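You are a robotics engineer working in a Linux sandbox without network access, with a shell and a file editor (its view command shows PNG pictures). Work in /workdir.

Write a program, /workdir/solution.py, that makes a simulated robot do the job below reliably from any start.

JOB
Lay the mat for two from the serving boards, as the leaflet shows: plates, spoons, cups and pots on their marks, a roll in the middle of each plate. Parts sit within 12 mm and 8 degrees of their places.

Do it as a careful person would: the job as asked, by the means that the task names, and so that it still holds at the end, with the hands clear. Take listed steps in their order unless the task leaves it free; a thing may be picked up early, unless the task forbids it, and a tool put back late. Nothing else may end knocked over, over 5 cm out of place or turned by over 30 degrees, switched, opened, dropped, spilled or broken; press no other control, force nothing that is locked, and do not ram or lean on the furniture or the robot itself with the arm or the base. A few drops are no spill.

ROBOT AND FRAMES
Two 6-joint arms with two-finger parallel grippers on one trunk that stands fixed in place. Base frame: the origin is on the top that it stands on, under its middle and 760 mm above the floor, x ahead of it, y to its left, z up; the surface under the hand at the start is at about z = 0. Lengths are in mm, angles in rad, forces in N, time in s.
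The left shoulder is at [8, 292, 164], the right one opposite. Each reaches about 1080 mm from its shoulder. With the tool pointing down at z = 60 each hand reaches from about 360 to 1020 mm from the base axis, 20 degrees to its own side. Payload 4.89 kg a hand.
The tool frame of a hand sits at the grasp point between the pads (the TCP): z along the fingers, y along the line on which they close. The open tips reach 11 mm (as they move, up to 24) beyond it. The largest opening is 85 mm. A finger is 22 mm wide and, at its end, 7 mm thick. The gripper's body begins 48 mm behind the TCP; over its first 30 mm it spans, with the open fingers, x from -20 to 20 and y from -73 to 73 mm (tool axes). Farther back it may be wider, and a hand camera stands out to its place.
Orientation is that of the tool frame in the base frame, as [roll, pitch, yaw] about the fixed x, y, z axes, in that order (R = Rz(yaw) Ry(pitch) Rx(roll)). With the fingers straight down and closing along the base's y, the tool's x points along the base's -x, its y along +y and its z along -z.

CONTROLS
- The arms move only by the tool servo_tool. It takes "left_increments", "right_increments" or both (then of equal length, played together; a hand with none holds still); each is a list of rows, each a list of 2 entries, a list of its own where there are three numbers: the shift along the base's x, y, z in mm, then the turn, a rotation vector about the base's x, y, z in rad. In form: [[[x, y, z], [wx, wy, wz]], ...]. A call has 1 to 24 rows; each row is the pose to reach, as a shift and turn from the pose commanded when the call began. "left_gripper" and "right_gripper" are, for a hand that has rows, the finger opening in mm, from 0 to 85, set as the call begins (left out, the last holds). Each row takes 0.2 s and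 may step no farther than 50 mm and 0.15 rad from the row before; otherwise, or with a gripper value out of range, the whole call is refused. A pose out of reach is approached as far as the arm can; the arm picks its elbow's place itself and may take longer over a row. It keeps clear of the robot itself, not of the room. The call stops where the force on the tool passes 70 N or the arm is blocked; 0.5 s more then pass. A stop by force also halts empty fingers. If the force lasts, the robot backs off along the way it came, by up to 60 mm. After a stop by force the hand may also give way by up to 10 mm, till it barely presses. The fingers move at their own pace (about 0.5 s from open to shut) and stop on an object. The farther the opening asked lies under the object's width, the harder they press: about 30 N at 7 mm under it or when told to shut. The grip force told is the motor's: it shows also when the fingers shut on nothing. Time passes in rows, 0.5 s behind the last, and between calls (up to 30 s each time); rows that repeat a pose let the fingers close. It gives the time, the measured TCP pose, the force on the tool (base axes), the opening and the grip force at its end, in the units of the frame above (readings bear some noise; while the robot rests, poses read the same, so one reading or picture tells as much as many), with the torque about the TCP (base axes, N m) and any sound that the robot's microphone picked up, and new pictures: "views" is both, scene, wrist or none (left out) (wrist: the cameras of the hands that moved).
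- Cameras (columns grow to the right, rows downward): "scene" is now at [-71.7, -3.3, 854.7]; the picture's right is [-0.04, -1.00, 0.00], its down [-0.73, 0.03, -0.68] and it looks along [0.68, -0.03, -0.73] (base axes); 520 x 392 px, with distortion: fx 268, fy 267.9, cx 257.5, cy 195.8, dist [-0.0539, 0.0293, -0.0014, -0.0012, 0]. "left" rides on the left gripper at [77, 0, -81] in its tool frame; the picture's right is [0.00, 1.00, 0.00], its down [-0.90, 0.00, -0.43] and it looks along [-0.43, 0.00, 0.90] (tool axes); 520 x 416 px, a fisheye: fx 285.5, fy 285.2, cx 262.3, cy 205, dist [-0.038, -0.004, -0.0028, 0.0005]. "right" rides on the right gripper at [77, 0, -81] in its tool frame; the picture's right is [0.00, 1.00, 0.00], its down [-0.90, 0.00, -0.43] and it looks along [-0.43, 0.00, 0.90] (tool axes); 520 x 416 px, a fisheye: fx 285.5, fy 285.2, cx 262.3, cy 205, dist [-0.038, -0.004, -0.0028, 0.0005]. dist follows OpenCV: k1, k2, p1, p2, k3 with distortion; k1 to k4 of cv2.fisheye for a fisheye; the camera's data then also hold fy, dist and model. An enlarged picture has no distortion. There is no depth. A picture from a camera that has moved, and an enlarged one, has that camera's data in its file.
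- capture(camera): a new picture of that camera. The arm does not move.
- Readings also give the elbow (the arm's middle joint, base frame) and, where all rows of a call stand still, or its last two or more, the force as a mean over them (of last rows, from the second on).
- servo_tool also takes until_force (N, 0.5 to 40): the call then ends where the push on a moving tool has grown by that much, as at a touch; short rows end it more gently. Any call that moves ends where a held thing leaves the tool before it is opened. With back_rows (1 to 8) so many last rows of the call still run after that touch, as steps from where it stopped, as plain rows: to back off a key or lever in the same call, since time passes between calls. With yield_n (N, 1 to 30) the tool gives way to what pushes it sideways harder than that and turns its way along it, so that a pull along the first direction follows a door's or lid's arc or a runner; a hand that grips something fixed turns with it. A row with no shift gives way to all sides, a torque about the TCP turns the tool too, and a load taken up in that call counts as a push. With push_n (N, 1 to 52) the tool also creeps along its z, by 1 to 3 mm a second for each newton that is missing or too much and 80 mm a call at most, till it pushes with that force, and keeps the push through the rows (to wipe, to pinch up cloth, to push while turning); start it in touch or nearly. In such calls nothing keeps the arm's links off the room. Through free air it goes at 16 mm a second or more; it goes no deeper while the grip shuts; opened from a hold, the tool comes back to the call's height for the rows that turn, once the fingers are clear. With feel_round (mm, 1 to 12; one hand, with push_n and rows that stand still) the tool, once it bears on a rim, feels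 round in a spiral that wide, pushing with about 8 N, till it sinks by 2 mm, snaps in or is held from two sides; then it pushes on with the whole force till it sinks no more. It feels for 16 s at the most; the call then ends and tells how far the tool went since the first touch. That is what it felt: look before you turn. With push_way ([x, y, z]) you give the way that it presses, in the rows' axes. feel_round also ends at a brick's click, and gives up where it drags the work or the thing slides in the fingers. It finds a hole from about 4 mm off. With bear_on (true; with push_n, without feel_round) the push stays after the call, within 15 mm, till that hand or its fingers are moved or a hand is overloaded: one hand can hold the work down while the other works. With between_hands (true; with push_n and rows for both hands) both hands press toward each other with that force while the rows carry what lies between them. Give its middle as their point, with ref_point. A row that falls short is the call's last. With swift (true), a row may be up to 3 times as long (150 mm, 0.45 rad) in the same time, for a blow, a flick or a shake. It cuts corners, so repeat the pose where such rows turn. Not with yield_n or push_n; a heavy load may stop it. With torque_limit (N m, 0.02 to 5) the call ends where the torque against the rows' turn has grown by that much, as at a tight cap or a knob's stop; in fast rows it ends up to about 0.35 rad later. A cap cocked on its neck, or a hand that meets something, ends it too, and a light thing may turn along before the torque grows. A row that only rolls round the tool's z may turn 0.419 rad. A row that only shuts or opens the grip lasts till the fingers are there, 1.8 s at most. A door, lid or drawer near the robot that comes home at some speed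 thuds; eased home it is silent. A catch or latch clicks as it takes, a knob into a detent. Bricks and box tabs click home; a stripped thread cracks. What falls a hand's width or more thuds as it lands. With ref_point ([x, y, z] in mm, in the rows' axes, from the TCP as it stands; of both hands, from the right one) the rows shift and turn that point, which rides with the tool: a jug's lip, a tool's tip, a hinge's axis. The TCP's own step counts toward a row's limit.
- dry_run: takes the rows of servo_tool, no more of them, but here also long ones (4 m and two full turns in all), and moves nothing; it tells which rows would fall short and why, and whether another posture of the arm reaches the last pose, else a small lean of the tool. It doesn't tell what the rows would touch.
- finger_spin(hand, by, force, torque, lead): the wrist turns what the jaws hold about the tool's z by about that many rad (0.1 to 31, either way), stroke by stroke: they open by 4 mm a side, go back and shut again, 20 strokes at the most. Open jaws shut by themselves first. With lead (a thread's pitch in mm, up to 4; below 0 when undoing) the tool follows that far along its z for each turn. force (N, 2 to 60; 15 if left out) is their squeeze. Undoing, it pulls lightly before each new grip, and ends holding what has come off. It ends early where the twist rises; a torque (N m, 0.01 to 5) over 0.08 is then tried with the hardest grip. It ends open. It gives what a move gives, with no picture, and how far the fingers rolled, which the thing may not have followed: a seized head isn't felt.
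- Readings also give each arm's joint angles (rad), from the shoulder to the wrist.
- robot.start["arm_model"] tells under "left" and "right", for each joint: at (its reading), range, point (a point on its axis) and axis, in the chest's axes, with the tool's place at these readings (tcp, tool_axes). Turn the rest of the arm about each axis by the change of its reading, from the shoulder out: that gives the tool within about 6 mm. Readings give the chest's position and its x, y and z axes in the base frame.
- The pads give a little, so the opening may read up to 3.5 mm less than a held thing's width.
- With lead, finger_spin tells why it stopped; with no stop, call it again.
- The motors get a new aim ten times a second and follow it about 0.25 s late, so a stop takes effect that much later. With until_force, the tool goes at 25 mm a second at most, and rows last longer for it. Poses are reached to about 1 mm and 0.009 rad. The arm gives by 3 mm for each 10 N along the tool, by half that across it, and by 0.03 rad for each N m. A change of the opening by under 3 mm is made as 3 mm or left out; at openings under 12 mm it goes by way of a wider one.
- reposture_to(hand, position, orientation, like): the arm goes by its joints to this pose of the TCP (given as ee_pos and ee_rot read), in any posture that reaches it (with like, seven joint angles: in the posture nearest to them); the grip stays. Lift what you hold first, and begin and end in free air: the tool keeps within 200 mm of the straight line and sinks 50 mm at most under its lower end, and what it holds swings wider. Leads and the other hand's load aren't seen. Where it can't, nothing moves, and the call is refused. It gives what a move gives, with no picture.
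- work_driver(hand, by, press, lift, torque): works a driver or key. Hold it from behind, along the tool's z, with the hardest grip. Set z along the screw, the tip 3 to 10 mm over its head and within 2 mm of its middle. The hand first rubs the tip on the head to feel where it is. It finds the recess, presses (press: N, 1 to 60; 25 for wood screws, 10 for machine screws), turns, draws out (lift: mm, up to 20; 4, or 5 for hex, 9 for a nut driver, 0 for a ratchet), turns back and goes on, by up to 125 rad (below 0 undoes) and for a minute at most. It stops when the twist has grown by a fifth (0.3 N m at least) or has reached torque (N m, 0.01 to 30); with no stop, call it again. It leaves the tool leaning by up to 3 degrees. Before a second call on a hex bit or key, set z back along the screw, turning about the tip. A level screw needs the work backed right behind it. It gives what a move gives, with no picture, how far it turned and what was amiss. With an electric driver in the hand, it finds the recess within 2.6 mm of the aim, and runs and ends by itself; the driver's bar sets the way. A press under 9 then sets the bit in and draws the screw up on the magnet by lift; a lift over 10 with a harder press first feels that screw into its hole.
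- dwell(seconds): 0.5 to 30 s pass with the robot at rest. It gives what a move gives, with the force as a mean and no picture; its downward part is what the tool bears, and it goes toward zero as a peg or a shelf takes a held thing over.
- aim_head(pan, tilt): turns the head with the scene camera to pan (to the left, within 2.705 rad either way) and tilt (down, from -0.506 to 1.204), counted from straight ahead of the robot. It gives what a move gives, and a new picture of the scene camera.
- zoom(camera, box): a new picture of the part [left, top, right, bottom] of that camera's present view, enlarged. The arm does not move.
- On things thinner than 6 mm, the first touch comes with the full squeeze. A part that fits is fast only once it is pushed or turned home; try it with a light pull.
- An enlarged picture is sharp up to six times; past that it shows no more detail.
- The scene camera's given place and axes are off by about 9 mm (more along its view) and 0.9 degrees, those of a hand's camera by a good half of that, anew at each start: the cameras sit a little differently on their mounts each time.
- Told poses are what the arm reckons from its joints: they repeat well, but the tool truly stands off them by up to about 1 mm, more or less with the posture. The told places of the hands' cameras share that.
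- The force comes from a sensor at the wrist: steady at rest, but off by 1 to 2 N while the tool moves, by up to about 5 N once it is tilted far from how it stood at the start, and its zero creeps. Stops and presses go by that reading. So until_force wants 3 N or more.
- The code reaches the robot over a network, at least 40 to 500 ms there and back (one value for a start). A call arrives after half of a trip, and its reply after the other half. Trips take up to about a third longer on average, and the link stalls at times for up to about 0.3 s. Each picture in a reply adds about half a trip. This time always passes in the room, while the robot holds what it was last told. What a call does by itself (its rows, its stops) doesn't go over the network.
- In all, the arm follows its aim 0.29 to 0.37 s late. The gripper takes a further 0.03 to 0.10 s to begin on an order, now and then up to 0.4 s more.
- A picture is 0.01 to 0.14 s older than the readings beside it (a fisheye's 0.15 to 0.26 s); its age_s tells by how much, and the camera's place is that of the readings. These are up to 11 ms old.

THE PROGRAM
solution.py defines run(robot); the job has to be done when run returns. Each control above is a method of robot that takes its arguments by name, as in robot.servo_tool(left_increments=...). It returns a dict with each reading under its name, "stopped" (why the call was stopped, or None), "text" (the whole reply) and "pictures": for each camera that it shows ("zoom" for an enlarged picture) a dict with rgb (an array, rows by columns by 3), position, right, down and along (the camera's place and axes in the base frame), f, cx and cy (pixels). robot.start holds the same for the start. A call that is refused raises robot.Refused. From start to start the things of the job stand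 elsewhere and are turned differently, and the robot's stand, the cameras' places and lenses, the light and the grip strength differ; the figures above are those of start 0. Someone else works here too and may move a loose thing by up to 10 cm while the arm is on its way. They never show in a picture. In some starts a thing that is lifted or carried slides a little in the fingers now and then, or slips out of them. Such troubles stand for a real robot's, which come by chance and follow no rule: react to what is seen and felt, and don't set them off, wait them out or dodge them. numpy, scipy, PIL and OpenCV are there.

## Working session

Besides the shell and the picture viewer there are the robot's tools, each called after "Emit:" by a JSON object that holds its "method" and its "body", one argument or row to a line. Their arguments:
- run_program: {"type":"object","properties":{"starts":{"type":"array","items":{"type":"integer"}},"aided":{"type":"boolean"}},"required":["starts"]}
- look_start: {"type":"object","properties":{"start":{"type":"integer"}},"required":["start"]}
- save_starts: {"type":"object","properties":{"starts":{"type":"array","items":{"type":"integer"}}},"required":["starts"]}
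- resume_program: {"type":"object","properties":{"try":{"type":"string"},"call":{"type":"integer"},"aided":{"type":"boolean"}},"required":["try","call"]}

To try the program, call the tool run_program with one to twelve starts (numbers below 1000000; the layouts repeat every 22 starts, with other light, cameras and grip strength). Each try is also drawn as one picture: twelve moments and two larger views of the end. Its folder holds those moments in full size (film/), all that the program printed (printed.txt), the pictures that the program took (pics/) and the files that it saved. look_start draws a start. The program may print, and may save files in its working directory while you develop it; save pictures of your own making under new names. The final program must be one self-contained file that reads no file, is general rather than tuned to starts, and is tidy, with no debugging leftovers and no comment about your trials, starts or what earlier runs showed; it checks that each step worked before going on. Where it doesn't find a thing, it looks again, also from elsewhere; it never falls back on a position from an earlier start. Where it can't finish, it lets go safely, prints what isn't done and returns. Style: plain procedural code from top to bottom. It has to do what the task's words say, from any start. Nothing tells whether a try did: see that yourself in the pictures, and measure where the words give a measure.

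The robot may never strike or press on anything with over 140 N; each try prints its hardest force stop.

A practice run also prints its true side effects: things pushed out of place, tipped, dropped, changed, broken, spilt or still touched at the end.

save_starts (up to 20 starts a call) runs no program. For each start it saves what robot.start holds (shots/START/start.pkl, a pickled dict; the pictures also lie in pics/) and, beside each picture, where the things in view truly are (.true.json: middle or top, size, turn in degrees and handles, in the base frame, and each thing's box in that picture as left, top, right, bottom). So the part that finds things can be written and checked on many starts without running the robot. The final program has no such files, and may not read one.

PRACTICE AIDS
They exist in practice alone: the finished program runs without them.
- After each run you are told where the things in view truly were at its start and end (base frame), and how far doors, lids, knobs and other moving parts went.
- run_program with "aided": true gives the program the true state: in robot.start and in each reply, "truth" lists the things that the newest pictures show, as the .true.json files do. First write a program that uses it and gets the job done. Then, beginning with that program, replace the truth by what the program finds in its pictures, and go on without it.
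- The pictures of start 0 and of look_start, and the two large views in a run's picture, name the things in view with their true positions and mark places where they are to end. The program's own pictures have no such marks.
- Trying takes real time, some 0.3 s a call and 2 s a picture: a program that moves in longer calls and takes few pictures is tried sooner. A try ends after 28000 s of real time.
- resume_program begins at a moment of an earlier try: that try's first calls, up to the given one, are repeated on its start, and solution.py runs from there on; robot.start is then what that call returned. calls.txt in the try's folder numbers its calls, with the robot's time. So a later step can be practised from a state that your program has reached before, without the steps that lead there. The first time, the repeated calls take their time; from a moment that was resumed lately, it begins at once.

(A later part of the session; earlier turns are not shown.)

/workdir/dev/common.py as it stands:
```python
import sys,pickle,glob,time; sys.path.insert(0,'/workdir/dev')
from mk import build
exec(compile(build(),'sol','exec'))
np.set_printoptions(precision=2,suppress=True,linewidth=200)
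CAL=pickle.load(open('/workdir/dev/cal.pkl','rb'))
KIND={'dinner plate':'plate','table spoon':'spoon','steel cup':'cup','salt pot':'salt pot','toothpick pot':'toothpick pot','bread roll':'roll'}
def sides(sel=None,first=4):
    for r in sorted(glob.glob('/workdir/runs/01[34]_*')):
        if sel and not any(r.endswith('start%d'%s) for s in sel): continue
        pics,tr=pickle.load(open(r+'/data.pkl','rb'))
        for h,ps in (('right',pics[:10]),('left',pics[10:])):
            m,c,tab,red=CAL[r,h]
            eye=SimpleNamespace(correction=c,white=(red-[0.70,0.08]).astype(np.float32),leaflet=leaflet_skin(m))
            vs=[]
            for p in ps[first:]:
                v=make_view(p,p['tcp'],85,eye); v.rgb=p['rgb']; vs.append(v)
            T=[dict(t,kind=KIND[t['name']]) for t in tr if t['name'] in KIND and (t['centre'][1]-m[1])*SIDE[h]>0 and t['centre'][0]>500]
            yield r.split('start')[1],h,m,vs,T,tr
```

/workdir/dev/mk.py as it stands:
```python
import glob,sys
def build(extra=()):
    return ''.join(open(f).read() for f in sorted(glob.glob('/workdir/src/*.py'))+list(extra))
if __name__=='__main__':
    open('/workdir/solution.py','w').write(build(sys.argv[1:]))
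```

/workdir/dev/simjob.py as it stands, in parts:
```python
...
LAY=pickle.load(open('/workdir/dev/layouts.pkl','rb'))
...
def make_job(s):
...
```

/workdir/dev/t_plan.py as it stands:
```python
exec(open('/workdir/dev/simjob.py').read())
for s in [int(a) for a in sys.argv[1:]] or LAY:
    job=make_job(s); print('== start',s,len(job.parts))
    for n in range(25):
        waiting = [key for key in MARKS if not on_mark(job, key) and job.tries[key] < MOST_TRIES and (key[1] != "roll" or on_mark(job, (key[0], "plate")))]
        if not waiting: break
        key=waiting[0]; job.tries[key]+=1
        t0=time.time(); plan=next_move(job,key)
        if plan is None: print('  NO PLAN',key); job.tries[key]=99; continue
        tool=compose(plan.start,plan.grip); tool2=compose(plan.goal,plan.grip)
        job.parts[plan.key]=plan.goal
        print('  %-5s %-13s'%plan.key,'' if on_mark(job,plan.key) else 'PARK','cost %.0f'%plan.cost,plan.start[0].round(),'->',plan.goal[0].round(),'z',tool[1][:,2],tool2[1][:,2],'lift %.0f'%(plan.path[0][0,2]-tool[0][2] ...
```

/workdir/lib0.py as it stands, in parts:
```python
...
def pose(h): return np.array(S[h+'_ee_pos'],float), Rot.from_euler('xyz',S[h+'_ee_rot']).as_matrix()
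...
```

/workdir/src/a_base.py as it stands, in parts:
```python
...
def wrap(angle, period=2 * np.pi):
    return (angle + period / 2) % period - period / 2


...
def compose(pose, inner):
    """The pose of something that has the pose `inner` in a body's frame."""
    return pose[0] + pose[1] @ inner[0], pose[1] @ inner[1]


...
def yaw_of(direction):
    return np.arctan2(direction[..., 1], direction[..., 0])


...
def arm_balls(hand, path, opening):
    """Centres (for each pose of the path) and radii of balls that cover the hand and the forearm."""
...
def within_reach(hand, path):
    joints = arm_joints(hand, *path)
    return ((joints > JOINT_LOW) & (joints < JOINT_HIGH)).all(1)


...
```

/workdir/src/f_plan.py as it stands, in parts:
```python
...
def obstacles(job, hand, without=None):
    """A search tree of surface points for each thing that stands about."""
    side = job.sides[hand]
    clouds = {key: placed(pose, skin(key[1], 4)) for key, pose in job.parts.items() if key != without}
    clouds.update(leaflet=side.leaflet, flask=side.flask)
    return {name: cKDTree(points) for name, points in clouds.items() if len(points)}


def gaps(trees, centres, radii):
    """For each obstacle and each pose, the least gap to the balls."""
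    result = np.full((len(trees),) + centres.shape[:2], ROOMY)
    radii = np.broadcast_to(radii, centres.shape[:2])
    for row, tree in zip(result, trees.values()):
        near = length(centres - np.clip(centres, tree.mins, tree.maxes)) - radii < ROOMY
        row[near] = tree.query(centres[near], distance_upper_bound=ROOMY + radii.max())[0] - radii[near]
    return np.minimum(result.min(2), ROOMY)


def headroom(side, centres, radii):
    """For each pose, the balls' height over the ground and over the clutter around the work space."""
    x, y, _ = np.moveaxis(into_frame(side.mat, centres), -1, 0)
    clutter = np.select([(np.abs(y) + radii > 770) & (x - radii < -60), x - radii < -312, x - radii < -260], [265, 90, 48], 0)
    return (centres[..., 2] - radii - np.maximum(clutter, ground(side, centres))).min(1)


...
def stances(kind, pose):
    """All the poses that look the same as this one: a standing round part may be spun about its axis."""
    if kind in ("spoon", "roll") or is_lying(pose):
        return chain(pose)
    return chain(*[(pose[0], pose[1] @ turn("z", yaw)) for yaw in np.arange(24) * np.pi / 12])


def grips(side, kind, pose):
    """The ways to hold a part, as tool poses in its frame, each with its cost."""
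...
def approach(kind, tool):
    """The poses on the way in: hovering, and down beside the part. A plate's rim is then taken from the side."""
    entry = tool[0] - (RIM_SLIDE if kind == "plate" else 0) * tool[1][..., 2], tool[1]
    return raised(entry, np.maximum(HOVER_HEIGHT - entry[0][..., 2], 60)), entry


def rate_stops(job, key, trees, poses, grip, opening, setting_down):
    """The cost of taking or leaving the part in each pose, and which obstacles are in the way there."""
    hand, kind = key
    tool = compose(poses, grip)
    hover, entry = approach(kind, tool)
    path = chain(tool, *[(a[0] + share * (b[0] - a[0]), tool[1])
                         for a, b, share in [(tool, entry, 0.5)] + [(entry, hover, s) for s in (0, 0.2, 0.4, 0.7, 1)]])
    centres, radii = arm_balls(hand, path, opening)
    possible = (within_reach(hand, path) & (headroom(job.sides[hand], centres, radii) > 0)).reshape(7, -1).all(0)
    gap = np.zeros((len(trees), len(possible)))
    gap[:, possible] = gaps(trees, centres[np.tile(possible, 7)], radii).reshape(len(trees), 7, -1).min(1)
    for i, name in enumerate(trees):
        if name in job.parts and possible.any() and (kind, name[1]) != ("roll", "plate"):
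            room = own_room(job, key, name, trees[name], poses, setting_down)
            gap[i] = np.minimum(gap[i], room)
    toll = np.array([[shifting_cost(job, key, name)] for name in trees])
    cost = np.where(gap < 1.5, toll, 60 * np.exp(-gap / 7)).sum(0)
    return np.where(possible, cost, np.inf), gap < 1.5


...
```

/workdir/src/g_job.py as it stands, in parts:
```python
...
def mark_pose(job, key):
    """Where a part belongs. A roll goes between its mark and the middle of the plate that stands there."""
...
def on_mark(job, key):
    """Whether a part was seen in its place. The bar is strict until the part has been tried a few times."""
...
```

```bash
cd /workdir && python - <<'E'
s=open('src/f_plan.py').read()
s=s.replace("ROOMY + radii.max())[0]","ROOMY + radii.max(initial=0))[0]")
s=s.replace("radii).reshape(len(trees), 7, -1).min(1)","radii).reshape(len(trees), 7, possible.sum()).min(1)")
open('src/f_plan.py','w').write(s)
E
cat > dev/t_v.py <<'E'
exec(open('/workdir/dev/simjob.py').read())
job=make_job(0); key=('right','plate')
trees=obstacles(job,'right',key); starts=stances('plate',job.parts[key]); ends=stances('plate',mark_pose(job,key))
for grip,c in grips(job.sides['right'],'plate',job.parts[key]):
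    print(grip)
    for poses in (starts,ends):
        tool=compose(poses,grip)
        cen,rad=arm_balls('right',tool,24)
        print(within_reach('right',tool).astype(int),headroom(job.sides['right'],cen,rad).round())
        hover,entry=approach('plate',tool)
        print(within_reach('right',hover).astype(int))
        print(rate_stops(job,key,trees,poses,grip,24,poses is ends)[0].round())
E
python dev/t_v.py
```

```text
(array([-108.11,    0.  ,   15.84]), array([[-0.  , -0.54,  0.84],
       [-1.  ,  0.  ,  0.  ],
       [-0.  , -0.84, -0.54]]))
[0 1 0 1 1 1 1 1 1 0 0 0 0 0 1 1 1 1 1 1 1 1 0 0] [ -63.  -35.  -35. -137. -175. -194. -194. -194.  -67.  -82.  -74.    2.    2.    2.    2.    2.    2.    2.    2.   -9.  -49.  -70.  -78.  -77.]
[0 1 0 1 1 1 1 1 0 0 0 0 0 0 0 1 1 1 1 1 1 1 1 0]
[  inf   inf   inf   inf   inf   inf   inf   inf   inf   inf   inf   inf   inf   inf   inf    2.   34. 1001.   inf   inf   inf   inf   inf   inf]
[1 1 1 1 1 1 1 1 1 0 0 0 0 0 0 0 0 0 1 1 1 1 1 1] [-83. -82. -73. -50.  -2.   0.   0.   0.   0.   1.   1.   1.   1.   1.   1.   1.   1.   1.   1.   1.   1. -30. -62. -77.]
[1 1 1 1 1 1 1 1 0 0 0 0 0 0 0 0 0 0 0 1 1 1 1 1]
[  inf   inf   inf   inf   inf 1002.    6.   45.   inf   inf   inf   inf   inf   inf   inf   inf   inf   inf   inf   inf   inf   inf   inf   inf]
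(array([-108.11,    0.  ,   15.84]), array([[-0.  ,  0.54,  0.84],
       [ 1.  ,  0.  ,  0.  ],
       [-0.  ,  0.84, -0.54]]))
[0 1 1 1 1 1 1 1 1 0 0 0 0 0 1 1 1 1 0 1 1 1 0 0] [ -63.  -35.  -35. -137. -175. -194. -194. -194.  -67.  -82.  -74.    2.    2.    2.    2.    2.    2.    2.    2.   -9.  -49.  -70.  -78.  -77.]
[0 1 1 1 1 1 1 1 0 0 0 0 0 0 0 1 1 1 1 1 1 1 1 0]
[  inf   inf   inf   inf   inf   inf   inf   inf   inf   inf   inf   inf   inf   inf   inf    9.   34. 1001.   inf   inf   inf   inf   inf   inf]
[1 1 1 1 1 1 1 1 1 0 0 0 0 0 0 0 0 0 1 1 0 1 1 1] [-83. -82. -73. -50.  -2.   0.   0.   0.   0.   1.   1.   1.   1.   1.   1.   1.   1.   1.   1.   1.   1. -30. -62. -77.]
[1 1 1 1 1 1 1 1 0 0 0 0 0 0 0 0 0 0 0 1 0 1 1 1]
[  inf   inf   inf   inf   inf 1001.    6.   45.   inf   inf   inf   inf   inf   inf   inf   inf   inf   inf   inf   inf   inf   inf   inf   inf]
(array([-108.98,    0.  ,   17.83]), array([[-0.  , -0.64,  0.76],
       [-1.  ,  0.  ,  0.  ],
       [-0.  , -0.76, -0.64]]))
[1 1 0 1 1 1 1 1 1 0 0 0 0 0 1 1 1 1 1 1 1 1 1 0] [ -26.  -25.  -20. -101. -132. -154. -177. -154.  -48.  -49.  -53.    3.    3.    3.    3.    3.    3.    3.    3.    3.  -12.  -32.  -41.  -40.]
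[0 1 0 1 1 1 1 1 0 0 0 0 0 0 0 1 1 1 1 1 1 1 1 0]
[inf inf inf inf inf inf inf inf inf inf inf inf inf inf inf  2. 18. 49. inf inf inf inf inf inf]
[1 1 1 1 1 0 1 1 1 0 0 0 0 0 0 0 0 0 1 1 1 1 1 1] [-46. -45. -35. -13.   2.   2.   2.   2.   2.   2.   2.   2.   2.   2.   2.   2.   2.   2.   2.   2.   2.   2. -23. -40.]
[1 1 1 1 1 1 1 1 0 0 0 0 0 0 0 0 0 0 0 1 1 1 1 1]
[  inf   inf   inf   inf 1001.   inf    2.    6.   inf   inf   inf   inf   inf   inf   inf   inf   inf   inf   inf   inf   inf   inf   inf   inf]
(array([-108.98,    0.  ,   17.83]), array([[-0.  ,  0.64,  0.76],
       [ 1.  ,  0.  ,  0.  ],
       [-0.  ,  0.76, -0.64]]))
[1 1 1 1 1 1 1 1 1 0 0 0 0 0 1 1 1 1 0 1 1 1 1 0] [ -26.  -25.  -20. -101. -132. -154. -177. -154.  -48.  -49.  -53.    3.    3.    3.    3.    3.    3.    3.    3.    3.  -12.  -32.  -41.  -40.]
[0 1 1 1 1 1 1 1 0 0 0 0 0 0 0 1 1 1 1 1 1 1 1 0]
[inf inf inf inf inf inf inf inf inf inf inf inf inf inf inf  3. 18. 49. inf inf inf inf inf inf]
[1 1 1 1 1 1 1 1 1 0 0 0 0 0 0 0 0 0 1 1 0 1 1 1] [-46. -45. -35. -13.   2.   2.   2.   2.   2.   2.   2.   2.   2.   2.   2.   2.   2.   2.   2.   2.   2.   2. -23. -40.]
[1 1 1 1 1 1 1 1 0 0 0 0 0 0 0 0 0 0 0 1 0 1 1 1]
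[  inf   inf   inf   inf 1001. 1001.    2.    6.   inf   inf   inf   inf   inf   inf   inf   inf   inf   inf   inf   inf   inf   inf   inf   inf]
```

```bash
cd /workdir && cat > dev/t_v.py <<'E'
exec(open('/workdir/dev/simjob.py').read())
import collections
D=collections.defaultdict(set)
def add(tr):
    y0=[t for t in tr if 'table mat' in t['name'] or 'leaflet' in t['name']][0]['centre'][1]
    for t in tr:
        if (t['name'] in KIND and t['centre'][0]>500) or 'board' in t['name'] or 'mat' in t['name']: continue
        c=t['centre']
        if 'corners' in t:
            C=np.array(t['corners']); D[t['name']].add((int(C[:,0].min()-760),int(C[:,0].max()-760),int(C[:,1].min()-y0),int(C[:,1].max()-y0),t['top_z']))
        else: D[t['name']].add((c[0]-760,c[1]-y0,c[2],tuple(t['size']),t['yaw']))
for s in LAY: add(LAY[s])
for r in sorted(glob.glob('/workdir/runs/01[34]_*')): add(pickle.load(open(r+'/data.pkl','rb'))[1])
for k,v in D.items(): print(k,len(v),sorted(v)[:6])
E
python dev/t_v.py; ls runs/014_start24 runs/014_start24/film | head -40
```

```text
table laying leaflet 2 [(-225.0, 0.0, 143.0, (420.0, 145.0, 287.0), 90.0), (-222.0, 0.0, 143.0, (420.0, 145.0, 287.0), 90.0)]
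red cloth 2 [(-409, -264, -736, -480, 42.0), (-409, -263, -735, -480, 42.0)]
bag of snacks 1 [(-685, -315, -108, 20, 82.0)]
bag of rolls 2 [(-639, -374, 19, 211, 70.0), (-639, -374, 22, 214, 70.0)]
toothpick tube 1 [(-497.0, -171.0, 11.0, (21.0, 21.0, 50.0), -44.0)]
lid 3 [(-511.0, -186.0, 11.0, (22.0, 22.0, 18.0), -44.0), (-190.0, 825.0, 226.0, (42.0, 42.0, 22.0), -90.0), (-160.0, 695.0, 238.0, (54.0, 54.0, 28.0), -90.0)]
pot holder 3 [(-537, -384, 257, 377, 19.0), (-537, -384, 260, 380, 19.0), (-537, -383, 257, 377, 19.0)]
spoon 2 [(-335.0, -835.0, 8.0, (188.0, 40.0, 17.0), 90.0), (-334.0, -835.0, 8.0, (188.0, 40.0, 17.0), 90.0)]
toothpick 2 [(-498.0, -172.0, 7.0, (44.0, 2.0, 2.0), -133.0), (-495.0, -174.0, 5.0, (44.0, 2.0, 2.0), -133.0)]
orange flask 1 [(-160.0, 695.0, 124.0, (70.0, 70.0, 248.0), -90.0)]
fork 1 [(-420.0, 638.0, 11.0, (195.0, 25.0, 22.0), -172.0)]
drinking bottle 1 [(-190.0, 825.0, 117.0, (66.0, 66.0, 233.0), -90.0)]
runs/014_start24:
calls.txt
data.pkl
film
film.png
pics
printed.txt
solution.py

runs/014_start24/film:
00_0s.png
01_7s.png
02_15s.png
03_30s.png
04_37s.png
05_44s.png
06_49s.png
07_57s.png
08_65s.png
09_79s.png
10_86s.png
11_89s.png
```

View /workdir/runs/014_start24/film/11_89s.png

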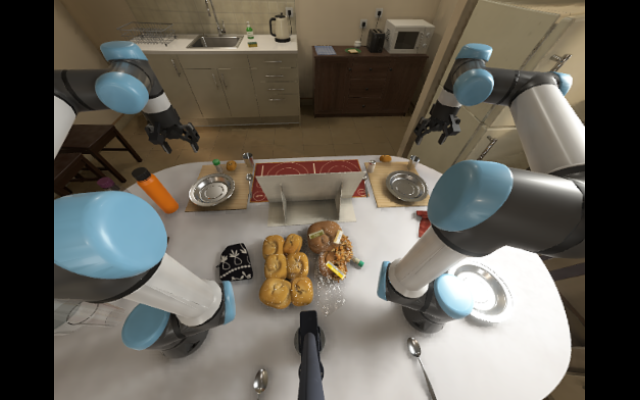

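```bash
cd /workdir && python - <<'E'
s=open('src/f_plan.py').read()
old=s[s.index("    clutter = np.select("):s.index("    return (centres[..., 2] - radii - np.maximum(clutter")]
new='''    bottle, bags, cloth = (y + radii > 780) & (x - radii < -140), (np.abs(y) - radii < 260) & (x - radii < -310), x - radii < -260
    clutter = np.select([bottle, bags, cloth], [260, 90, 48], 0)
'''
s=s.replace(old,new)
open('src/f_plan.py','w').write(s)
E
timeout 550 python dev/t_plan.py 0 2 10 2>&1 | tail -50
```

```text
== start 0 10
  right plate          cost 41 [ 666. -550.   22.] -> [ 786. -222.   18.] z [ 0.2   0.74 -0.64] [ 0.    0.76 -0.64] lift 125 0.4s
  left  plate          cost 118 [638. 477.  22.] -> [786.  78.  18.] z [-0.38  0.66 -0.64] [ 0.54 -0.54 -0.64] lift 200 0.6s
  right spoon          cost 68 [ 642. -387.   16.] -> [798. -76.  12.] z [ 0.  0. -1.] [ 0.  0. -1.] lift 70 0.3s
  left  spoon          cost 75 [720. 305.  16.] -> [798. 224.  12.] z [ 0.  0. -1.] [ 0.  0. -1.] lift 130 0.2s
  right cup            cost 39 [ 854. -560.   44.] -> [651. -76.  40.] z [-0.06  0.24 -0.97] [-0.24  0.06 -0.97] lift 70 0.9s
  left  cup            cost 29 [883. 263.  42.] -> [651. 224.  40.] z [-0.06 -0.24 -0.97] [-0.06 -0.24 -0.97] lift 70 0.4s
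  right salt pot       cost 24 [ 817. -645.   45.] -> [ 641. -317.   41.] z [ 0.21  0.12 -0.97] [ 0.12  0.21 -0.97] lift 25 0.3s
  left  toothpick pot  cost 61 [798. 410.  45.] -> [641.  -0.  41.] z [-0.21  0.12 -0.97] [-0.12  0.21 -0.97] lift 100 0.7s
  right roll           cost 47 [ 845. -485.   28.] -> [ 786. -222.   26.] z [ 0.  0. -1.] [ 0.  0. -1.] lift 70 0.6s
  left  roll           cost 44 [870. 400.  28.] -> [786.  78.  26.] z [ 0.  0. -1.] [ 0.  0. -1.] lift 70 0.5s
== start 2 10
  right spoon         PARK cost 86 [ 688. -343.   11.] -> [ 795. -511.   16.] z [ 0.  0. -1.] [ 0.  0. -1.] lift 136 1.1s
  right plate          cost 50 [ 650. -559.   22.] -> [ 786. -222.   18.] z [ 0.42  0.73 -0.54] [ 0.42  0.73 -0.54] lift 160 0.5s
  left  plate          cost 106 [690. 463.  22.] -> [786.  78.  18.] z [-0.2   0.74 -0.64] [ 0.54 -0.54 -0.64] lift 200 0.5s
  right spoon          cost 73 [ 795. -511.   16.] -> [798. -76.  12.] z [ 0.  0. -1.] [ 0.  0. -1.] lift 130 0.5s
  left  spoon          cost 56 [722. 278.  14.] -> [798. 224.  12.] z [ 0.  0. -1.] [ 0.  0. -1.] lift 70 0.3s
  right cup            cost 43 [ 810. -650.   44.] -> [651. -76.  40.] z [-0.17  0.17 -0.97] [-0.25  0.   -0.97] lift 100 0.8s
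  left  cup            cost 29 [886. 298.  44.] -> [651. 224.  40.] z [ 0.06 -0.24 -0.97] [-0.   -0.25 -0.97] lift 45 0.4s
  right salt pot       cost 27 [ 796. -398.   45.] -> [ 641. -317.   41.] z [ 0.06  0.24 -0.97] [ 0.06  0.24 -0.97] lift 70 0.4s
  left  toothpick pot  cost 61 [852. 465.  45.] -> [641.  -0.  41.] z [-0.12  0.46 -0.88] [-0.12  0.46 -0.88] lift 100 0.8s
  right roll           cost 40 [ 881. -511.   26.] -> [ 786. -222.   26.] z [ 0.  0. -1.] [ 0.  0. -1.] lift 70 0.6s
  left  roll           cost 44 [870. 400.  28.] -> [786.  78.  26.] z [ 0.  0. -1.] [ 0.  0. -1.] lift 70 0.5s
== start 10 10
  right spoon         PARK cost 51 [ 761. -380.   14.] -> [ 663. -444.   16.] z [ 0.  0. -1.] [ 0.  0. -1.] lift 28 1.1s
  right plate          cost 43 [ 645. -608.   22.] -> [ 786. -222.   18.] z [ 0.42  0.73 -0.54] [ 0.    0.84 -0.54] lift 125 0.4s
  left  plate          cost 121 [620. 458.  22.] -> [786.  78.  18.] z [-0.54  0.54 -0.64] [ 0.54 -0.54 -0.64] lift 235 0.7s
  right spoon          cost 50 [ 663. -444.   16.] -> [798. -76.  12.] z [ 0.  0. -1.] [ 0.  0. -1.] lift 70 0.3s
  left  spoon          cost 36 [720. 305.  16.] -> [798. 224.  12.] z [ 0.  0. -1.] [ 0.  0. -1.] lift 45 0.1s
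  right cup            cost 32 [ 894. -366.   44.] -> [651. -76.  40.] z [-0.17  0.17 -0.97] [-0.24  0.06 -0.97] lift 70 0.7s
  left  cup           PARK cost 100 [582. 225.  25.] -> [630. 340.  35.] z [ 0.   -0.26 -0.97] [-0.18 -0.18 -0.97] lift 35 2.2s
  left  cup            cost 39 [630. 340.  35.] -> [651. 224.  40.] z [ 0.3   0.3  -0.91] [-0.78 -0.45 -0.42] lift 30 0.4s
  right salt pot       cost 32 [ 876. -600.   45.] -> [ 641. -317.   41.] z [ 0.17  0.17 -0.97] [ 0.12  0.21 -0.97] lift 70 0.5s
  left  toothpick pot  cost 57 [787. 407.  45.] -> [641.  -0.  41.] z [-0.24 -0.42 -0.88] [-0.34 -0.34 -0.88] lift 100 0.8s
  right roll           cost 47 [ 855. -480.   28.] -> [ 786. -222.   26.] z [ 0.  0. -1.] [ 0.  0. -1.] lift 70 0.6s
  left  roll           cost 63 [806. 505.  28.] -> [786.  78.  26.] z [-0.26  0.13 -0.96] [-0.   -0.3  -0.96] lift 70 0.5s
```

```bash
cd /workdir && cat > dev/log.py <<'E'


# ---- development logging
import pickle as _pk, time as _time
np.set_printoptions(precision=1, suppress=True, linewidth=200)
_LOG = open("log.txt", "w")
_TRUTH = {}
_KIND = {'dinner plate': 'plate', 'table spoon': 'spoon', 'steel cup': 'cup', 'salt pot': 'salt pot', 'toothpick pot': 'toothpick pot', 'bread roll': 'roll'}
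_N = [0]
_SEEN = []
def _log(*a):
    print("[%d]" % _N[0], *a, file=_LOG, flush=True)
_print = print
class _Robot:
    def __init__(self, r):
        self.r = r; self.start = r.start; self.Refused = r.Refused
    def __getattr__(self, name):
        f = getattr(self.r, name)
        def g(**k):
            _N[0] += 1
            out = f(**k)
            if out.get("truth"):
                _SEEN.extend(out["truth"])
            if name == "servo_tool":
                h = "left" if "left_increments" in k else "right"
                if out["stopped"] or "until_force" in k or "sound" in out["text"].lower() or np.linalg.norm(out[h + "_force"]) > 4:
                    _log("    servo", h[0], len(k[h + "_increments"]), "uf", k.get("until_force"), "pos", np.array(out[h + "_ee_pos"]), "F", np.array(out[h + "_force"]), "w", out[h + "_width"], "|", out["stopped"], [l for l in out["text"].splitlines() if "sound" in l.lower()])
            return out
        return g
_locate, _carry_out, _run, _set_fingers, _fit_print, _refine, _find, _holds = locate, carry_out, run, set_fingers, fit_print, refine, find, holds
_LAST = [None]
def refine(*a):
    r = _refine(*a); _LAST[0] = r if _LAST[0] is None or r.score > _LAST[0].score else _LAST[0]
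    return r
_SC = {}
def find(views, kind, *a):
    _LAST[0] = None
    r = _find(views, kind, *a); _SC[kind] = _LAST[0] and _LAST[0].score
    return r
def fit_print(*a):
    r = _fit_print(*a); _log("  print", r[0] * [1, 1, 1, 1000], r[1], "%.2f" % r[2]); return r
def locate(job, hand, views):
    t0 = _time.process_time()
    _locate(job, hand, views)
    side = job.sides[hand]
    _log("  locate", hand, "%.1fs" % (_time.process_time() - t0), "clock", job.readings["clock"], "board", side.board, "flask", len(side.flask))
    for key in MARKS:
        if key[0] != hand: continue
        if key not in job.parts:
            _log("     MISSING", key, _SC.get(key[1])); continue
        p, r = job.parts[key]
        T = [t for t in _SEEN if _KIND.get(t["name"]) == key[1] and t["centre"][0] > 450]
        T = [t for t in T if np.hypot(*(np.array(t["centre"]) - p)[:2]) < 60]
        e = ""
        if T:
            t = T[-1]; e = "err %s yaw %.1f tilt %d" % (p - t["centre"], wrap(np.degrees(yaw_of(r[:, 0])) - t["yaw"], 360) if key[1] in ("spoon", "roll") else 0, t["tilt"])
        _log("     %-13s" % key[1], p, "yaw %.1f tilt %.0f sc %.2f" % (np.degrees(yaw_of(r[:, 0])), np.degrees(np.arccos(min(r[2, 2], 1))), _SC[key[1]] or 0), "ON" if on_mark(job, key) else "  ", e)
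    _SEEN.clear()
def carry_out(job, plan):
    t = compose(plan.start, plan.grip); u = compose(plan.goal, plan.grip)
    _log("MOVE", plan.key, "cost %.0f" % plan.cost, plan.start[0], "->", plan.goal[0], "tool", t[0], (t[1][:, 2] * 10), u[0], u[1][:, 2] * 10, "lift %.0f" % (plan.path[0][0, 2] - t[0][2]))
    try:
        _carry_out(job, plan)
    except Trouble as e:
        _log("TROUBLE", e); raise
_still = still_there
def still_there(job, key):
    _LAST[0] = None
    r = _still(job, key); _log("    close look", r, _LAST[0].pose[0] - job.parts[key][0], "%.2f" % _LAST[0].score); return r
def holds(job, key):
    r = _holds(job, key); h = key[0]
    _log("    holds", r, job.readings[h + "_width"], job.readings[h + "_finger_force"], np.array(job.readings[h + "_force"]), np.array(job.readings[h + "_wrist_torque"]) * 100); return r
def run(robot):
    _run(_Robot(robot))
E
python dev/mk.py dev/log.py && (timeout 500 python dev/t_plan.py > v/plan.txt 2>&1 &) ; sleep 1; echo ok
```

```text
ok
```

Emit:
{"method": "run_program", "body": {
  "starts": [0],
  "aided": true
}}

```text
start 0: the program ran to its end; ended at 932 s after 413 calls; force stops 0; side effects: none; picture: runs/015_start0/film.png
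truly, at the start (base frame, mm): dinner plate middle [666.0, -550.0, 22.0], turned 90.0 degrees; table spoon middle [642.0, -387.0, 16.0], turned -7.0 degrees; steel cup middle [854.0, -560.0, 44.0], turned 164.0 degrees; bread roll middle [845.0, -485.0, 28.0], turned -180.0 degrees; salt pot middle [817.0, -645.0, 45.0], turned 102.0 degrees; dinner plate middle [638.0, 477.0, 22.0], turned 178.0 degrees; table spoon middle [720.0, 305.0, 16.0], turned 180.0 degrees; steel cup middle [883.0, 263.0, 42.0], turned -164.0 degrees; bread roll middle [870.0, 400.0, 28.0], turned 180.0 degrees; toothpick pot middle [798.0, 410.0, 45.0], turned 174.0 degrees; table laying leaflet middle [535.0, -40.0, 143.0], turned 90.0 degrees; left serving board middle [716.0, -516.0, 4.0], turned 90.0 degrees; red cloth middle [408.0, -651.0, 13.0], its own corners [[357.0, -520.0, 3.0], [330.0, -669.0, 6.0], [351.0, -742.0, 23.0], [466.0, -549.0, 21.0]], 51% lying open; printed table mat middle [760.0, -40.0, 2.0], turned 90.0 degrees; bag of snacks middle [296.0, -96.0, 32.0]; bag of rolls middle [253.0, 80.0, 30.0]
truly, at the end (base frame, mm): dinner plate middle [788.0, -229.0, 18.0], turned 101.0 degrees; table spoon middle [798.0, -75.0, 12.0], turned 180.0 degrees; steel cup middle [652.0, -75.0, 40.0], turned -142.0 degrees; bread roll middle [786.0, -225.0, 27.0], turned 90.0 degrees; salt pot middle [641.0, -317.0, 41.0], turned 123.0 degrees; dinner plate middle [781.0, 80.0, 18.0], turned 13.0 degrees; table spoon middle [799.0, 224.0, 12.0], turned -180.0 degrees; steel cup middle [652.0, 224.0, 40.0], turned -175.0 degrees; bread roll middle [783.0, 79.0, 27.0], turned 91.0 degrees; toothpick pot middle [643.0, -2.0, 41.0], turned 139.0 degrees; orange flask middle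 [600.0, 655.0, 124.0], turned -90.0 degrees; left serving board middle [716.0, -516.0, 4.0], turned 90.0 degrees; right serving board middle [740.0, 430.0, 4.0], turned 90.0 degrees
the mat is laid
```

```bash
cd /workdir; cut -c1-220 runs/015_start0/log.txt | head -150
```

```text
[20]   print [760.2 -39.3   4.   -1.1] [-0.6  0.4  5.8 -8.4  1.9  4.2] 0.88
[20]   print [760.2 -39.3   4.   -1.1] [] 0.87
[20]   locate right 14.6s clock 33.8 board [ 716.3 -515.5    8.     0. ] flask 0
[20]      plate         [ 665.6 -548.7   21.5] yaw 0.0 tilt 0 sc 0.43    err [-0.4  1.3 -0.5] yaw 0.0 tilt 0
[20]      spoon         [ 640.2 -386.    13.6] yaw -6.9 tilt 0 sc 0.30    err [-1.8  1.  -2.4] yaw 0.1 tilt 0
[20]      cup           [ 852.3 -560.4   43.4] yaw 2.2 tilt 0 sc 0.26    err [-1.7 -0.4 -0.6] yaw 0.0 tilt 0
[20]      salt pot      [ 816.3 -643.9   45.1] yaw -4.9 tilt 0 sc 0.41    err [-0.7  1.1  0.1] yaw 0.0 tilt 0
[20]      roll          [ 844.5 -484.7   28.9] yaw 179.1 tilt 0 sc 0.44    err [-0.5  0.3  0.9] yaw -0.9 tilt 0
[38]   print [760.4 -39.9   4.    0.1] [-6.1 -0.2  4.6 15.4  4.4 -5.5] 0.88
[38]   print [760.4 -39.9   4.    0.1] [] 0.88
[38]   locate left 14.9s clock 77.8 board [740.4 430.1   8.    0. ] flask 1116
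[38]      plate         [637.7 477.6  21.5] yaw 0.0 tilt 0 sc 0.37    err [-0.3  0.6 -0.5] yaw 0.0 tilt 0
[38]      spoon         [720.3 305.3  14.4] yaw 179.7 tilt 0 sc 0.38    err [ 0.3  0.3 -1.6] yaw -0.3 tilt 0
[38]      cup           [882.5 262.1  43.4] yaw -3.2 tilt 0 sc 0.28    err [-0.5 -0.9  1.4] yaw 0.0 tilt 7
[38]      toothpick pot [797.3 409.9  44.3] yaw 1.1 tilt 0 sc 0.47    err [-0.7 -0.1 -0.7] yaw 0.0 tilt 0
[38]      roll          [869.6 400.3  28.1] yaw -179.4 tilt 0 sc 0.40    err [-0.4  0.3  0.1] yaw 0.6 tilt 0
[38] MOVE ('right', 'plate') cost 39 [ 665.6 -548.7   21.5] -> [ 785.4 -221.4   17.5] tool [ 637.4 -654.    39.3] [ 2.   7.4 -6.4] [ 785.3 -330.4   35.3] [ 0.   7.6 -6.4] lift 125
[40]     close look True [ 1.   2.1 -0.1] 0.32
[41]     servo r 20 uf 5 pos [ 637.9 -654.2   39. ] F [ 1.6 -0.6 -0.2] w 24.4 | None []
[42]     holds True 14.8 29.8 [ 0.5 -0.4  3.1] [ 42. -21.  37.]
[43]     holds True 5.2 28.0 [ 1.3  0.2 -2.3] [-22.  23.  11.]
[44]     holds True 5.2 28.1 [ 1.3 -0.2 -2.3] [-20.  15.  12.]
[45]     servo r 22 uf 14 pos [ 785.8 -332.8   37.8] F [ 0.8 -4.3  4.3] w 13.7 | None []
[61]   print [760.1 -39.1   4.   -0.4] [] 0.66
[61]   locate right 1.0s clock 145.2 board [ 716.3 -515.5    8.     0. ] flask 0
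[61]      plate         [ 788.4 -227.6   17.5] yaw 89.9 tilt 0 sc 0.54    err [-0.6  0.4 -0.5] yaw 0.0 tilt 0
[61]      spoon         [ 640.2 -386.1   14.3] yaw -7.0 tilt 0 sc 0.35    err [-1.8  0.9 -1.7] yaw 0.0 tilt 0
[61]      cup           [ 852.1 -560.3   43.5] yaw 4.7 tilt 0 sc 0.29    err [-1.9 -0.3 -0.5] yaw 0.0 tilt 0
[61]      salt pot      [ 816.1 -643.6   45.5] yaw -5.6 tilt 0 sc 0.43    err [-0.9  1.4  0.5] yaw 0.0 tilt 0
[61]      roll          [ 844.6 -484.5   28.6] yaw 179.7 tilt 0 sc 0.42    err [-0.4  0.5  0.6] yaw -0.3 tilt 0
[61] MOVE ('right', 'plate') cost 32 [ 788.4 -227.6   17.5] -> [ 785.4 -221.4   17.5] tool [ 788.3 -336.6   35.3] [ 0.   7.6 -6.4] [ 785.3 -330.4   35.3] [ 0.   7.6 -6.4] lift 125
[63]     close look True [-0.3  0.4  0.7] 0.45
[64]     servo r 21 uf 5 pos [ 788.2 -336.5   35.3] F [ 1.5 -0.8 -1. ] w 24.4 | None []
[65]     holds True 14.4 29.8 [ 0.9 -0.5  1.3] [59. -5. 31.]
[66]     servo r 12 uf None pos [ 788.6 -336.9  160.2] F [ 2.3 -0.3 -3.3] w 4.8 | None []
[66]     holds True 4.8 27.4 [ 2.3 -0.3 -3.3] [-9. 23. 22.]
[67]     servo r 4 uf None pos [ 785.6 -330.1  159.7] F [ 2.1 -0.4 -3.4] w 4.8 | None []
[67]     holds True 4.8 27.5 [ 2.1 -0.4 -3.4] [-7. 22. 18.]
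[68]     servo r 21 uf 14 pos [ 785.8 -333.2   38.4] F [ 2.5 -4.4  4.5] w 13.3 | None []
[84]   print [760.1 -39.1   4.   -0.9] [] 0.65
[84]   locate right 1.0s clock 194.9 board [ 716.3 -515.5    8.     0. ] flask 0
[84]      plate         [ 787.3 -227.8   17.5] yaw 89.9 tilt 0 sc 0.53    err [-0.7  1.2 -0.5] yaw 0.0 tilt 0
[84]      spoon         [ 639.8 -386.    14.6] yaw -7.0 tilt 0 sc 0.33    err [-2.2  1.  -1.4] yaw -0.0 tilt 0
[84]      cup           [ 851.8 -560.4   43.5] yaw 2.8 tilt 0 sc 0.29    err [-2.2 -0.4 -0.5] yaw 0.0 tilt 0
[84]      salt pot      [ 816.1 -643.7   45.3] yaw -5.8 tilt 0 sc 0.42    err [-0.9  1.3  0.3] yaw 0.0 tilt 0
[84]      roll          [ 844.3 -484.5   29. ] yaw 179.4 tilt 0 sc 0.43    err [-0.7  0.5  1. ] yaw -0.6 tilt 0
[84] MOVE ('right', 'plate') cost 32 [ 787.3 -227.8   17.5] -> [ 785.4 -221.4   17.5] tool [ 787.2 -336.7   35.3] [ 0.   7.6 -6.4] [ 785.3 -330.4   35.3] [ 0.   7.6 -6.4] lift 125
[87]     close look True [ 1.3 -0.4  2.1] 0.45
[88]     servo r 21 uf 5 pos [ 787.4 -336.9   34.9] F [ 1.5  0.3 -0.7] w 24.1 | None []
[89]     holds True 14.4 30.3 [1.6 0.5 1.3] [37.  6. 27.]
[90]     holds True 4.8 27.9 [ 1.5 -0.1 -3. ] [-14.  19.  12.]
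[91]     holds True 4.8 27.5 [ 1.5  0.  -2.7] [-19.  17.  15.]
[92]     servo r 21 uf 14 pos [ 786.  -333.1   38. ] F [ 0.7 -3.3  3.9] w 13.7 | None []
[109]   print [760.3 -39.    4.   -1. ] [] 0.65
[109]   locate right 0.9s clock 253.4 board [ 716.3 -515.5    8.     0. ] flask 0
[109]      plate         [ 787.3 -227.6   17.5] yaw 89.9 tilt 0 sc 0.54 ON err [-0.7  0.4 -0.5] yaw 0.0 tilt 0
[109]      spoon         [ 640.1 -385.9   14. ] yaw -7.0 tilt 0 sc 0.34    err [-1.9  1.1 -2. ] yaw 0.0 tilt 0
[109]      cup           [ 851.8 -560.2   43.3] yaw 3.7 tilt 0 sc 0.29    err [-2.2 -0.2 -0.7] yaw 0.0 tilt 0
[109]      salt pot      [ 816.2 -643.5   45.4] yaw -8.1 tilt 0 sc 0.40    err [-0.8  1.5  0.4] yaw 0.0 tilt 0
[109]      roll          [ 844.5 -484.4   29.1] yaw -179.8 tilt 0 sc 0.43    err [-0.5  0.6  1.1] yaw 0.2 tilt 0
[109] MOVE ('left', 'plate') cost 122 [637.7 477.6  21.5] -> [785.9  78.1  17.5] tool [692.2 383.2  39.3] [-3.8  6.6 -6.4] [708.8 155.2  35.3] [ 5.4 -5.4 -6.4] lift 235
[111]     close look True [ 0.5 -0.5  0.4] 0.12
[112]     servo l 20 uf 5 pos [691.5 383.4  40.4] F [-1.1  0.6 -0.8] w 24.1 | None []
[113]     holds True 14.4 30.1 [-2.4  0.9  1.6] [ 47. -10.  -1.]
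[114]     holds True 5.2 28.1 [-0.8 -0.1 -3.7] [ 0. -9. -9.]
[116]     holds True 5.2 27.7 [-1.5  0.6 -0.3] [14. 10.  4.]
[117]     servo l 24 uf 14 pos [708.5 155.  130.8] F [-1.2  0.2  0.2] w 5.2 | None []
[118]     servo l 16 uf 14 pos [708.7 156.3  38. ] F [-3.1  4.3  6.6] w 13.7 | None []
[135]   print [760.2 -39.8   4.   -0.7] [] 0.68
[135]   locate left 2.8s clock 322.2 board [740.4 430.1   8.    0. ] flask 1116
[135]      plate         [782.1  83.9  17.5] yaw -45.0 tilt 0 sc 0.60    err [-0.9  0.9 -0.5] yaw 0.0 tilt 0
[135]      spoon         [720.8 305.5  14.5] yaw 179.8 tilt 0 sc 0.35    err [ 0.8  0.5 -1.5] yaw -0.2 tilt 0
[135]      cup           [882.5 262.2  43.5] yaw -4.1 tilt 5 sc 0.26    err [-0.5 -0.8  1.5] yaw 0.0 tilt 7
[135]      toothpick pot [797.1 409.8  44.6] yaw -3.8 tilt 0 sc 0.47    err [-0.9 -0.2 -0.4] yaw 0.0 tilt 0
[135]      roll          [869.6 400.4  27.6] yaw -179.4 tilt 0 sc 0.41    err [-0.4  0.4 -0.4] yaw 0.6 tilt 0
[135] MOVE ('left', 'plate') cost 32 [782.1  83.9  17.5] -> [785.9  78.1  17.5] tool [727.6 178.3  35.3] [ 3.8 -6.6 -6.4] [731.4 172.5  35.3] [ 3.8 -6.6 -6.4] lift 125
[138]     close look True [0.2 0.3 1.6] 0.36
[139]     servo l 21 uf 5 pos [727.8 178.8  35.8] F [-0.7  0.5  0.9] w 24.1 | None []
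[140]     servo l 4 uf None pos [728.2 177.5  37.3] F [-1.3 -0.3  4.6] w 14.8 | None []
[140]     holds True 14.8 29.3 [-1.3 -0.3  4.6] [-27. -48. -21.]
[141]     holds True 4.4 27.3 [-0.7  0.5 -0.8] [17. 10.  2.]
[142]     holds True 4.4 27.2 [-0.5  1.  -0.8] [13. 11. -1.]
[143]     servo l 21 uf 14 pos [732.  173.7  38.9] F [-3.7  4.4  6. ] w 13.7 | None []
[160]   print [760.2 -39.9   4.   -0.4] [] 0.68
[160]   locate left 2.7s clock 381.1 board [740.4 430.1   8.    0. ] flask 0
[160]      plate         [786.7  84.5  17.5] yaw -60.0 tilt 0 sc 0.57 ON err [-0.3  0.5 -0.5] yaw 0.0 tilt 0
[160]      spoon         [720.5 305.4  14.5] yaw 179.8 tilt 0 sc 0.36    err [ 0.5  0.4 -1.5] yaw -0.2 tilt 0
[160]      cup           [882.5 262.1  43.6] yaw -9.9 tilt 5 sc 0.26    err [-0.5 -0.9  1.6] yaw 0.0 tilt 7
[160]      toothpick pot [797.1 409.9  44.7] yaw -6.6 tilt 0 sc 0.47    err [-0.9 -0.1 -0.3] yaw 0.0 tilt 0
[160]      roll          [869.5 400.3  27.9] yaw -179.9 tilt 0 sc 0.44    err [-0.5  0.3 -0.1] yaw 0.1 tilt 0
[160] MOVE ('right', 'spoon') cost 55 [ 640.1 -385.9   14. ] -> [798.6 -75.7  12.5] tool [ 640.1 -385.9   35.2] [  0.   0. -10.] [798.6 -75.7  33.7] [  0.   0. -10.] lift 70
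[162]     close look True [-0.7 -0.5  0. ] 0.32
[163]     servo r 19 uf 5 pos [ 640.  -385.9   35.1] F [ 0.7 -0.1  0.4] w 22.4 | None []
[164]     holds True 8.5 30.1 [ 0.8 -0.1  0.5] [ 3. 10.  3.]
[165]     holds True 8.5 29.7 [ 1.1 -0.3 -0.7] [ 6. 18.  1.]
[167]     holds True 8.5 29.5 [ 0.5 -0.5 -0.7] [7. 5. 1.]
[168]     servo r 13 uf 3.5 pos [799.  -75.8  31.1] F [1.6 0.  0.4] w 8.5 | stopped in row 13 (right hand): the force on the tool changed by as much as was asked; the commanded pose now lies on the row's line, as far alo
[185]   print [760.2 -39.1   4.   -0.7] [] 0.52
[185]   locate right 0.9s clock 439.5 board [ 716.3 -515.5    8.     0. ] flask 0
[185]      plate         [ 787.2 -228.    17.5] yaw 89.9 tilt 0 sc 0.54 ON err [-0.8  1.  -0.5] yaw 0.0 tilt 0
[185]      spoon         [798.4 -74.2   9.1] yaw 179.4 tilt 0 sc 0.44 ON err [ 0.4  0.8 -2.9] yaw -0.6 tilt 0
[185]      cup           [ 851.8 -560.5   43.8] yaw 6.5 tilt 0 sc 0.30    err [-2.2 -0.5 -0.2] yaw 0.0 tilt 0
[185]      salt pot      [ 816.  -643.5   45.7] yaw -6.2 tilt 0 sc 0.43    err [-1.   1.5  0.7] yaw 0.0 tilt 0
[185]      roll          [ 844.5 -484.7   29.4] yaw -179.3 tilt 0 sc 0.41    err [-0.5  0.3  1.4] yaw 0.7 tilt 0
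[185] MOVE ('left', 'spoon') cost 119 [720.5 305.4  14.5] -> [798.9 224.3  12.5] tool [720.5 305.4  35.2] [  0.   0. -10.] [798.9 224.3  33.2] [  0.   0. -10.] lift 130
[187]     close look True [-0.4 -0.4  1. ] 0.36
[188]     servo l 19 uf 5 pos [720.6 305.   34.9] F [ 0.2 -0.6  0.4] w 22.0 | None []
[189]     holds True 8.5 29.7 [ 0.3 -0.5  0.7] [7. 6. 1.]
[190]     holds True 8.5 30.3 [0.4 0.6 0. ] [-9.  5.  0.]
[191]     holds True 8.5 30.2 [0.3 0.8 0.8] [-13.   2.   1.]
[192]     servo l 23 uf 3.5 pos [799.2 224.   30.8] F [0.  0.6 1.9] w 8.5 | stopped in row 23 (left hand): the force on the tool changed by as much as was asked; the commanded pose now lies on the row's line, as far alon
[208]   print [760.4 -39.7   4.   -0.6] [] 0.52
[208]   locate left 2.8s clock 488.9 board [740.4 430.1   8.    0. ] flask 1116
[208]      plate         [786.8  84.7  17.5] yaw -60.0 tilt 0 sc 0.59    err [-0.2  0.7 -0.5] yaw 0.0 tilt 0
[208]      spoon         [799.1 224.7  12.1] yaw -179.6 tilt 0 sc 0.42 ON err [0.1 0.7 0.1] yaw 0.4 tilt 0
[208]      cup           [882.6 262.5  43.4] yaw -12.9 tilt 5 sc 0.26    err [-0.4 -0.5  1.4] yaw 0.0 tilt 7
[208]      toothpick pot [797.1 409.9  44.6] yaw -7.3 tilt 0 sc 0.45    err [-0.9 -0.1 -0.4] yaw 0.0 tilt 0
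[208]      roll          [869.5 400.4  27.4] yaw 179.2 tilt 0 sc 0.42    err [-0.5  0.4 -0.6] yaw -0.8 tilt 0
[208] MOVE ('left', 'plate') cost 50 [786.8  84.7  17.5] -> [785.9  78.1  17.5] tool [709.7 161.7  35.3] [ 5.4 -5.4 -6.4] [708.8 155.2  35.3] [ 5.4 -5.4 -6.4] lift 125
[211]     close look True [-0.4 -0.1  0.4] 0.40
[212]     servo l 21 uf 5 pos [709.2 161.3  35.1] F [-1.   0.5  2.1] w 24.4 | None []
[213]     servo l 4 uf None pos [709.8 161.2  37.1] F [-0.5  1.9  6. ] w 14.8 | None []
[213]     holds True 14.8 29.1 [-0.5  1.9  6. ] [-63. -15.  31.]
[214]     holds True 4.0 27.2 [-0.9  0.5 -1.3] [7. 8. 1.]
[215]     holds True 4.0 26.7 [-1.6  0.8 -0.6] [10.  6.  4.]
[216]     servo l 21 uf 14 pos [708.2 156.6  37.9] F [-3.4  4.3  6.9] w 13.7 | None []
[233]   print [760.3 -39.8   4.   -0.7] [] 0.51
[233]   locate left 2.7s clock 547.0 board [740.4 430.1   8.    0. ] flask 0
[233]      plate         [780.   80.3  17.5] yaw -45.0 tilt 0 sc 0.57 ON err [-1.   0.3 -0.5] yaw 0.0 tilt 0
[233]      spoon         [799.2 224.7  11.9] yaw -179.6 tilt 0 sc 0.41 ON err [ 0.2  0.7 -0.1] yaw 0.4 tilt 0
[233]      cup           [882.1 261.9  43.4] yaw -17.4 tilt 0 sc 0.26    err [-0.9 -1.1  1.4] yaw 0.0 tilt 7
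[233]      toothpick pot [797.3 409.7  44.4] yaw -7.9 tilt 0 sc 0.46    err [-0.7 -0.3 -0.6] yaw 0.0 tilt 0
[233]      roll          [869.6 400.2  27.7] yaw -179.3 tilt 0 sc 0.41    err [-0.4  0.2 -0.3] yaw 0.7 tilt 0
[233] MOVE ('right', 'cup') cost 39 [ 851.8 -560.5   43.8] -> [651.4 -75.6  40. ] tool [ 851.8 -560.5   59.8] [-0.3  2.5 -9.7] [651.4 -75.6  56. ] [-2.1  1.2 -9.7] lift 100
[235]     close look True [ 1.6  1.  -0.6] 0.18
[236]     servo r 15 uf 5 pos [ 852.2 -560.    59.5] F [ 1.5  0.1 -0.6] w 74.0 | None []
[237]     holds True 55.2 28.3 [ 1.4 -0.2 -0.6] [ 1. 24.  7.]
[238]     holds True 55.2 27.8 [ 1.1  0.2 -2.2] [ 2. 18.  5.]
[240]     holds True 55.2 28.3 [ 0.4 -0.1 -1.8] [3. 6. 2.]
[241]     servo r 19 uf 3.5 pos [651.6 -75.3  55.5] F [ 0.6  0.5 -0.1] w 55.2 | stopped in row 19 (right hand): the force on the tool changed by as much as was asked; the commanded pose now lies on the row's line, as far
[258]   print [760.2 -39.1   4.   -0.6] [] 0.47
[258]   locate right 0.8s clock 605.4 board [ 716.3 -515.5    8.     0. ] flask 0
[258]      plate         [ 787.3 -228.    17.5] yaw 89.9 tilt 0 sc 0.53 ON err [-0.7  1.  -0.5] yaw 0.0 tilt 0
[258]      spoon         [798.4 -74.3   9. ] yaw 179.2 tilt 0 sc 0.43 ON err [ 0.4  0.7 -3. ] yaw -0.8 tilt 0
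[258]      cup           [650.7 -73.1  36.4] yaw 151.2 tilt 0 sc 0.40 ON err [-1.3  1.9 -3.6] yaw 0.0 tilt 0
[258]      salt pot      [ 816.2 -643.6   45.1] yaw -5.9 tilt 0 sc 0.43    err [-0.8  1.4  0.1] yaw 0.0 tilt 0
[258]      roll          [ 844.5 -484.3   28.8] yaw 179.6 tilt 0 sc 0.49    err [-0.5  0.7  0.8] yaw -0.4 tilt 0
[258] MOVE ('left', 'cup') cost 30 [882.1 261.9  43.4] -> [651.7 224.1  40. ] tool [882.1 261.9  59.4] [ 0.5 -2.4 -9.7] [651.7 224.1  56. ] [ 0.  -2.5 -9.7] lift 70
[260]     close look True [ 1.4 -3.3 -0.4] 0.14
[261]     servo l 15 uf 5 pos [882.6 261.9  59.8] F [ 0.2 -0.4  1.8] w 74.0 | None []
```

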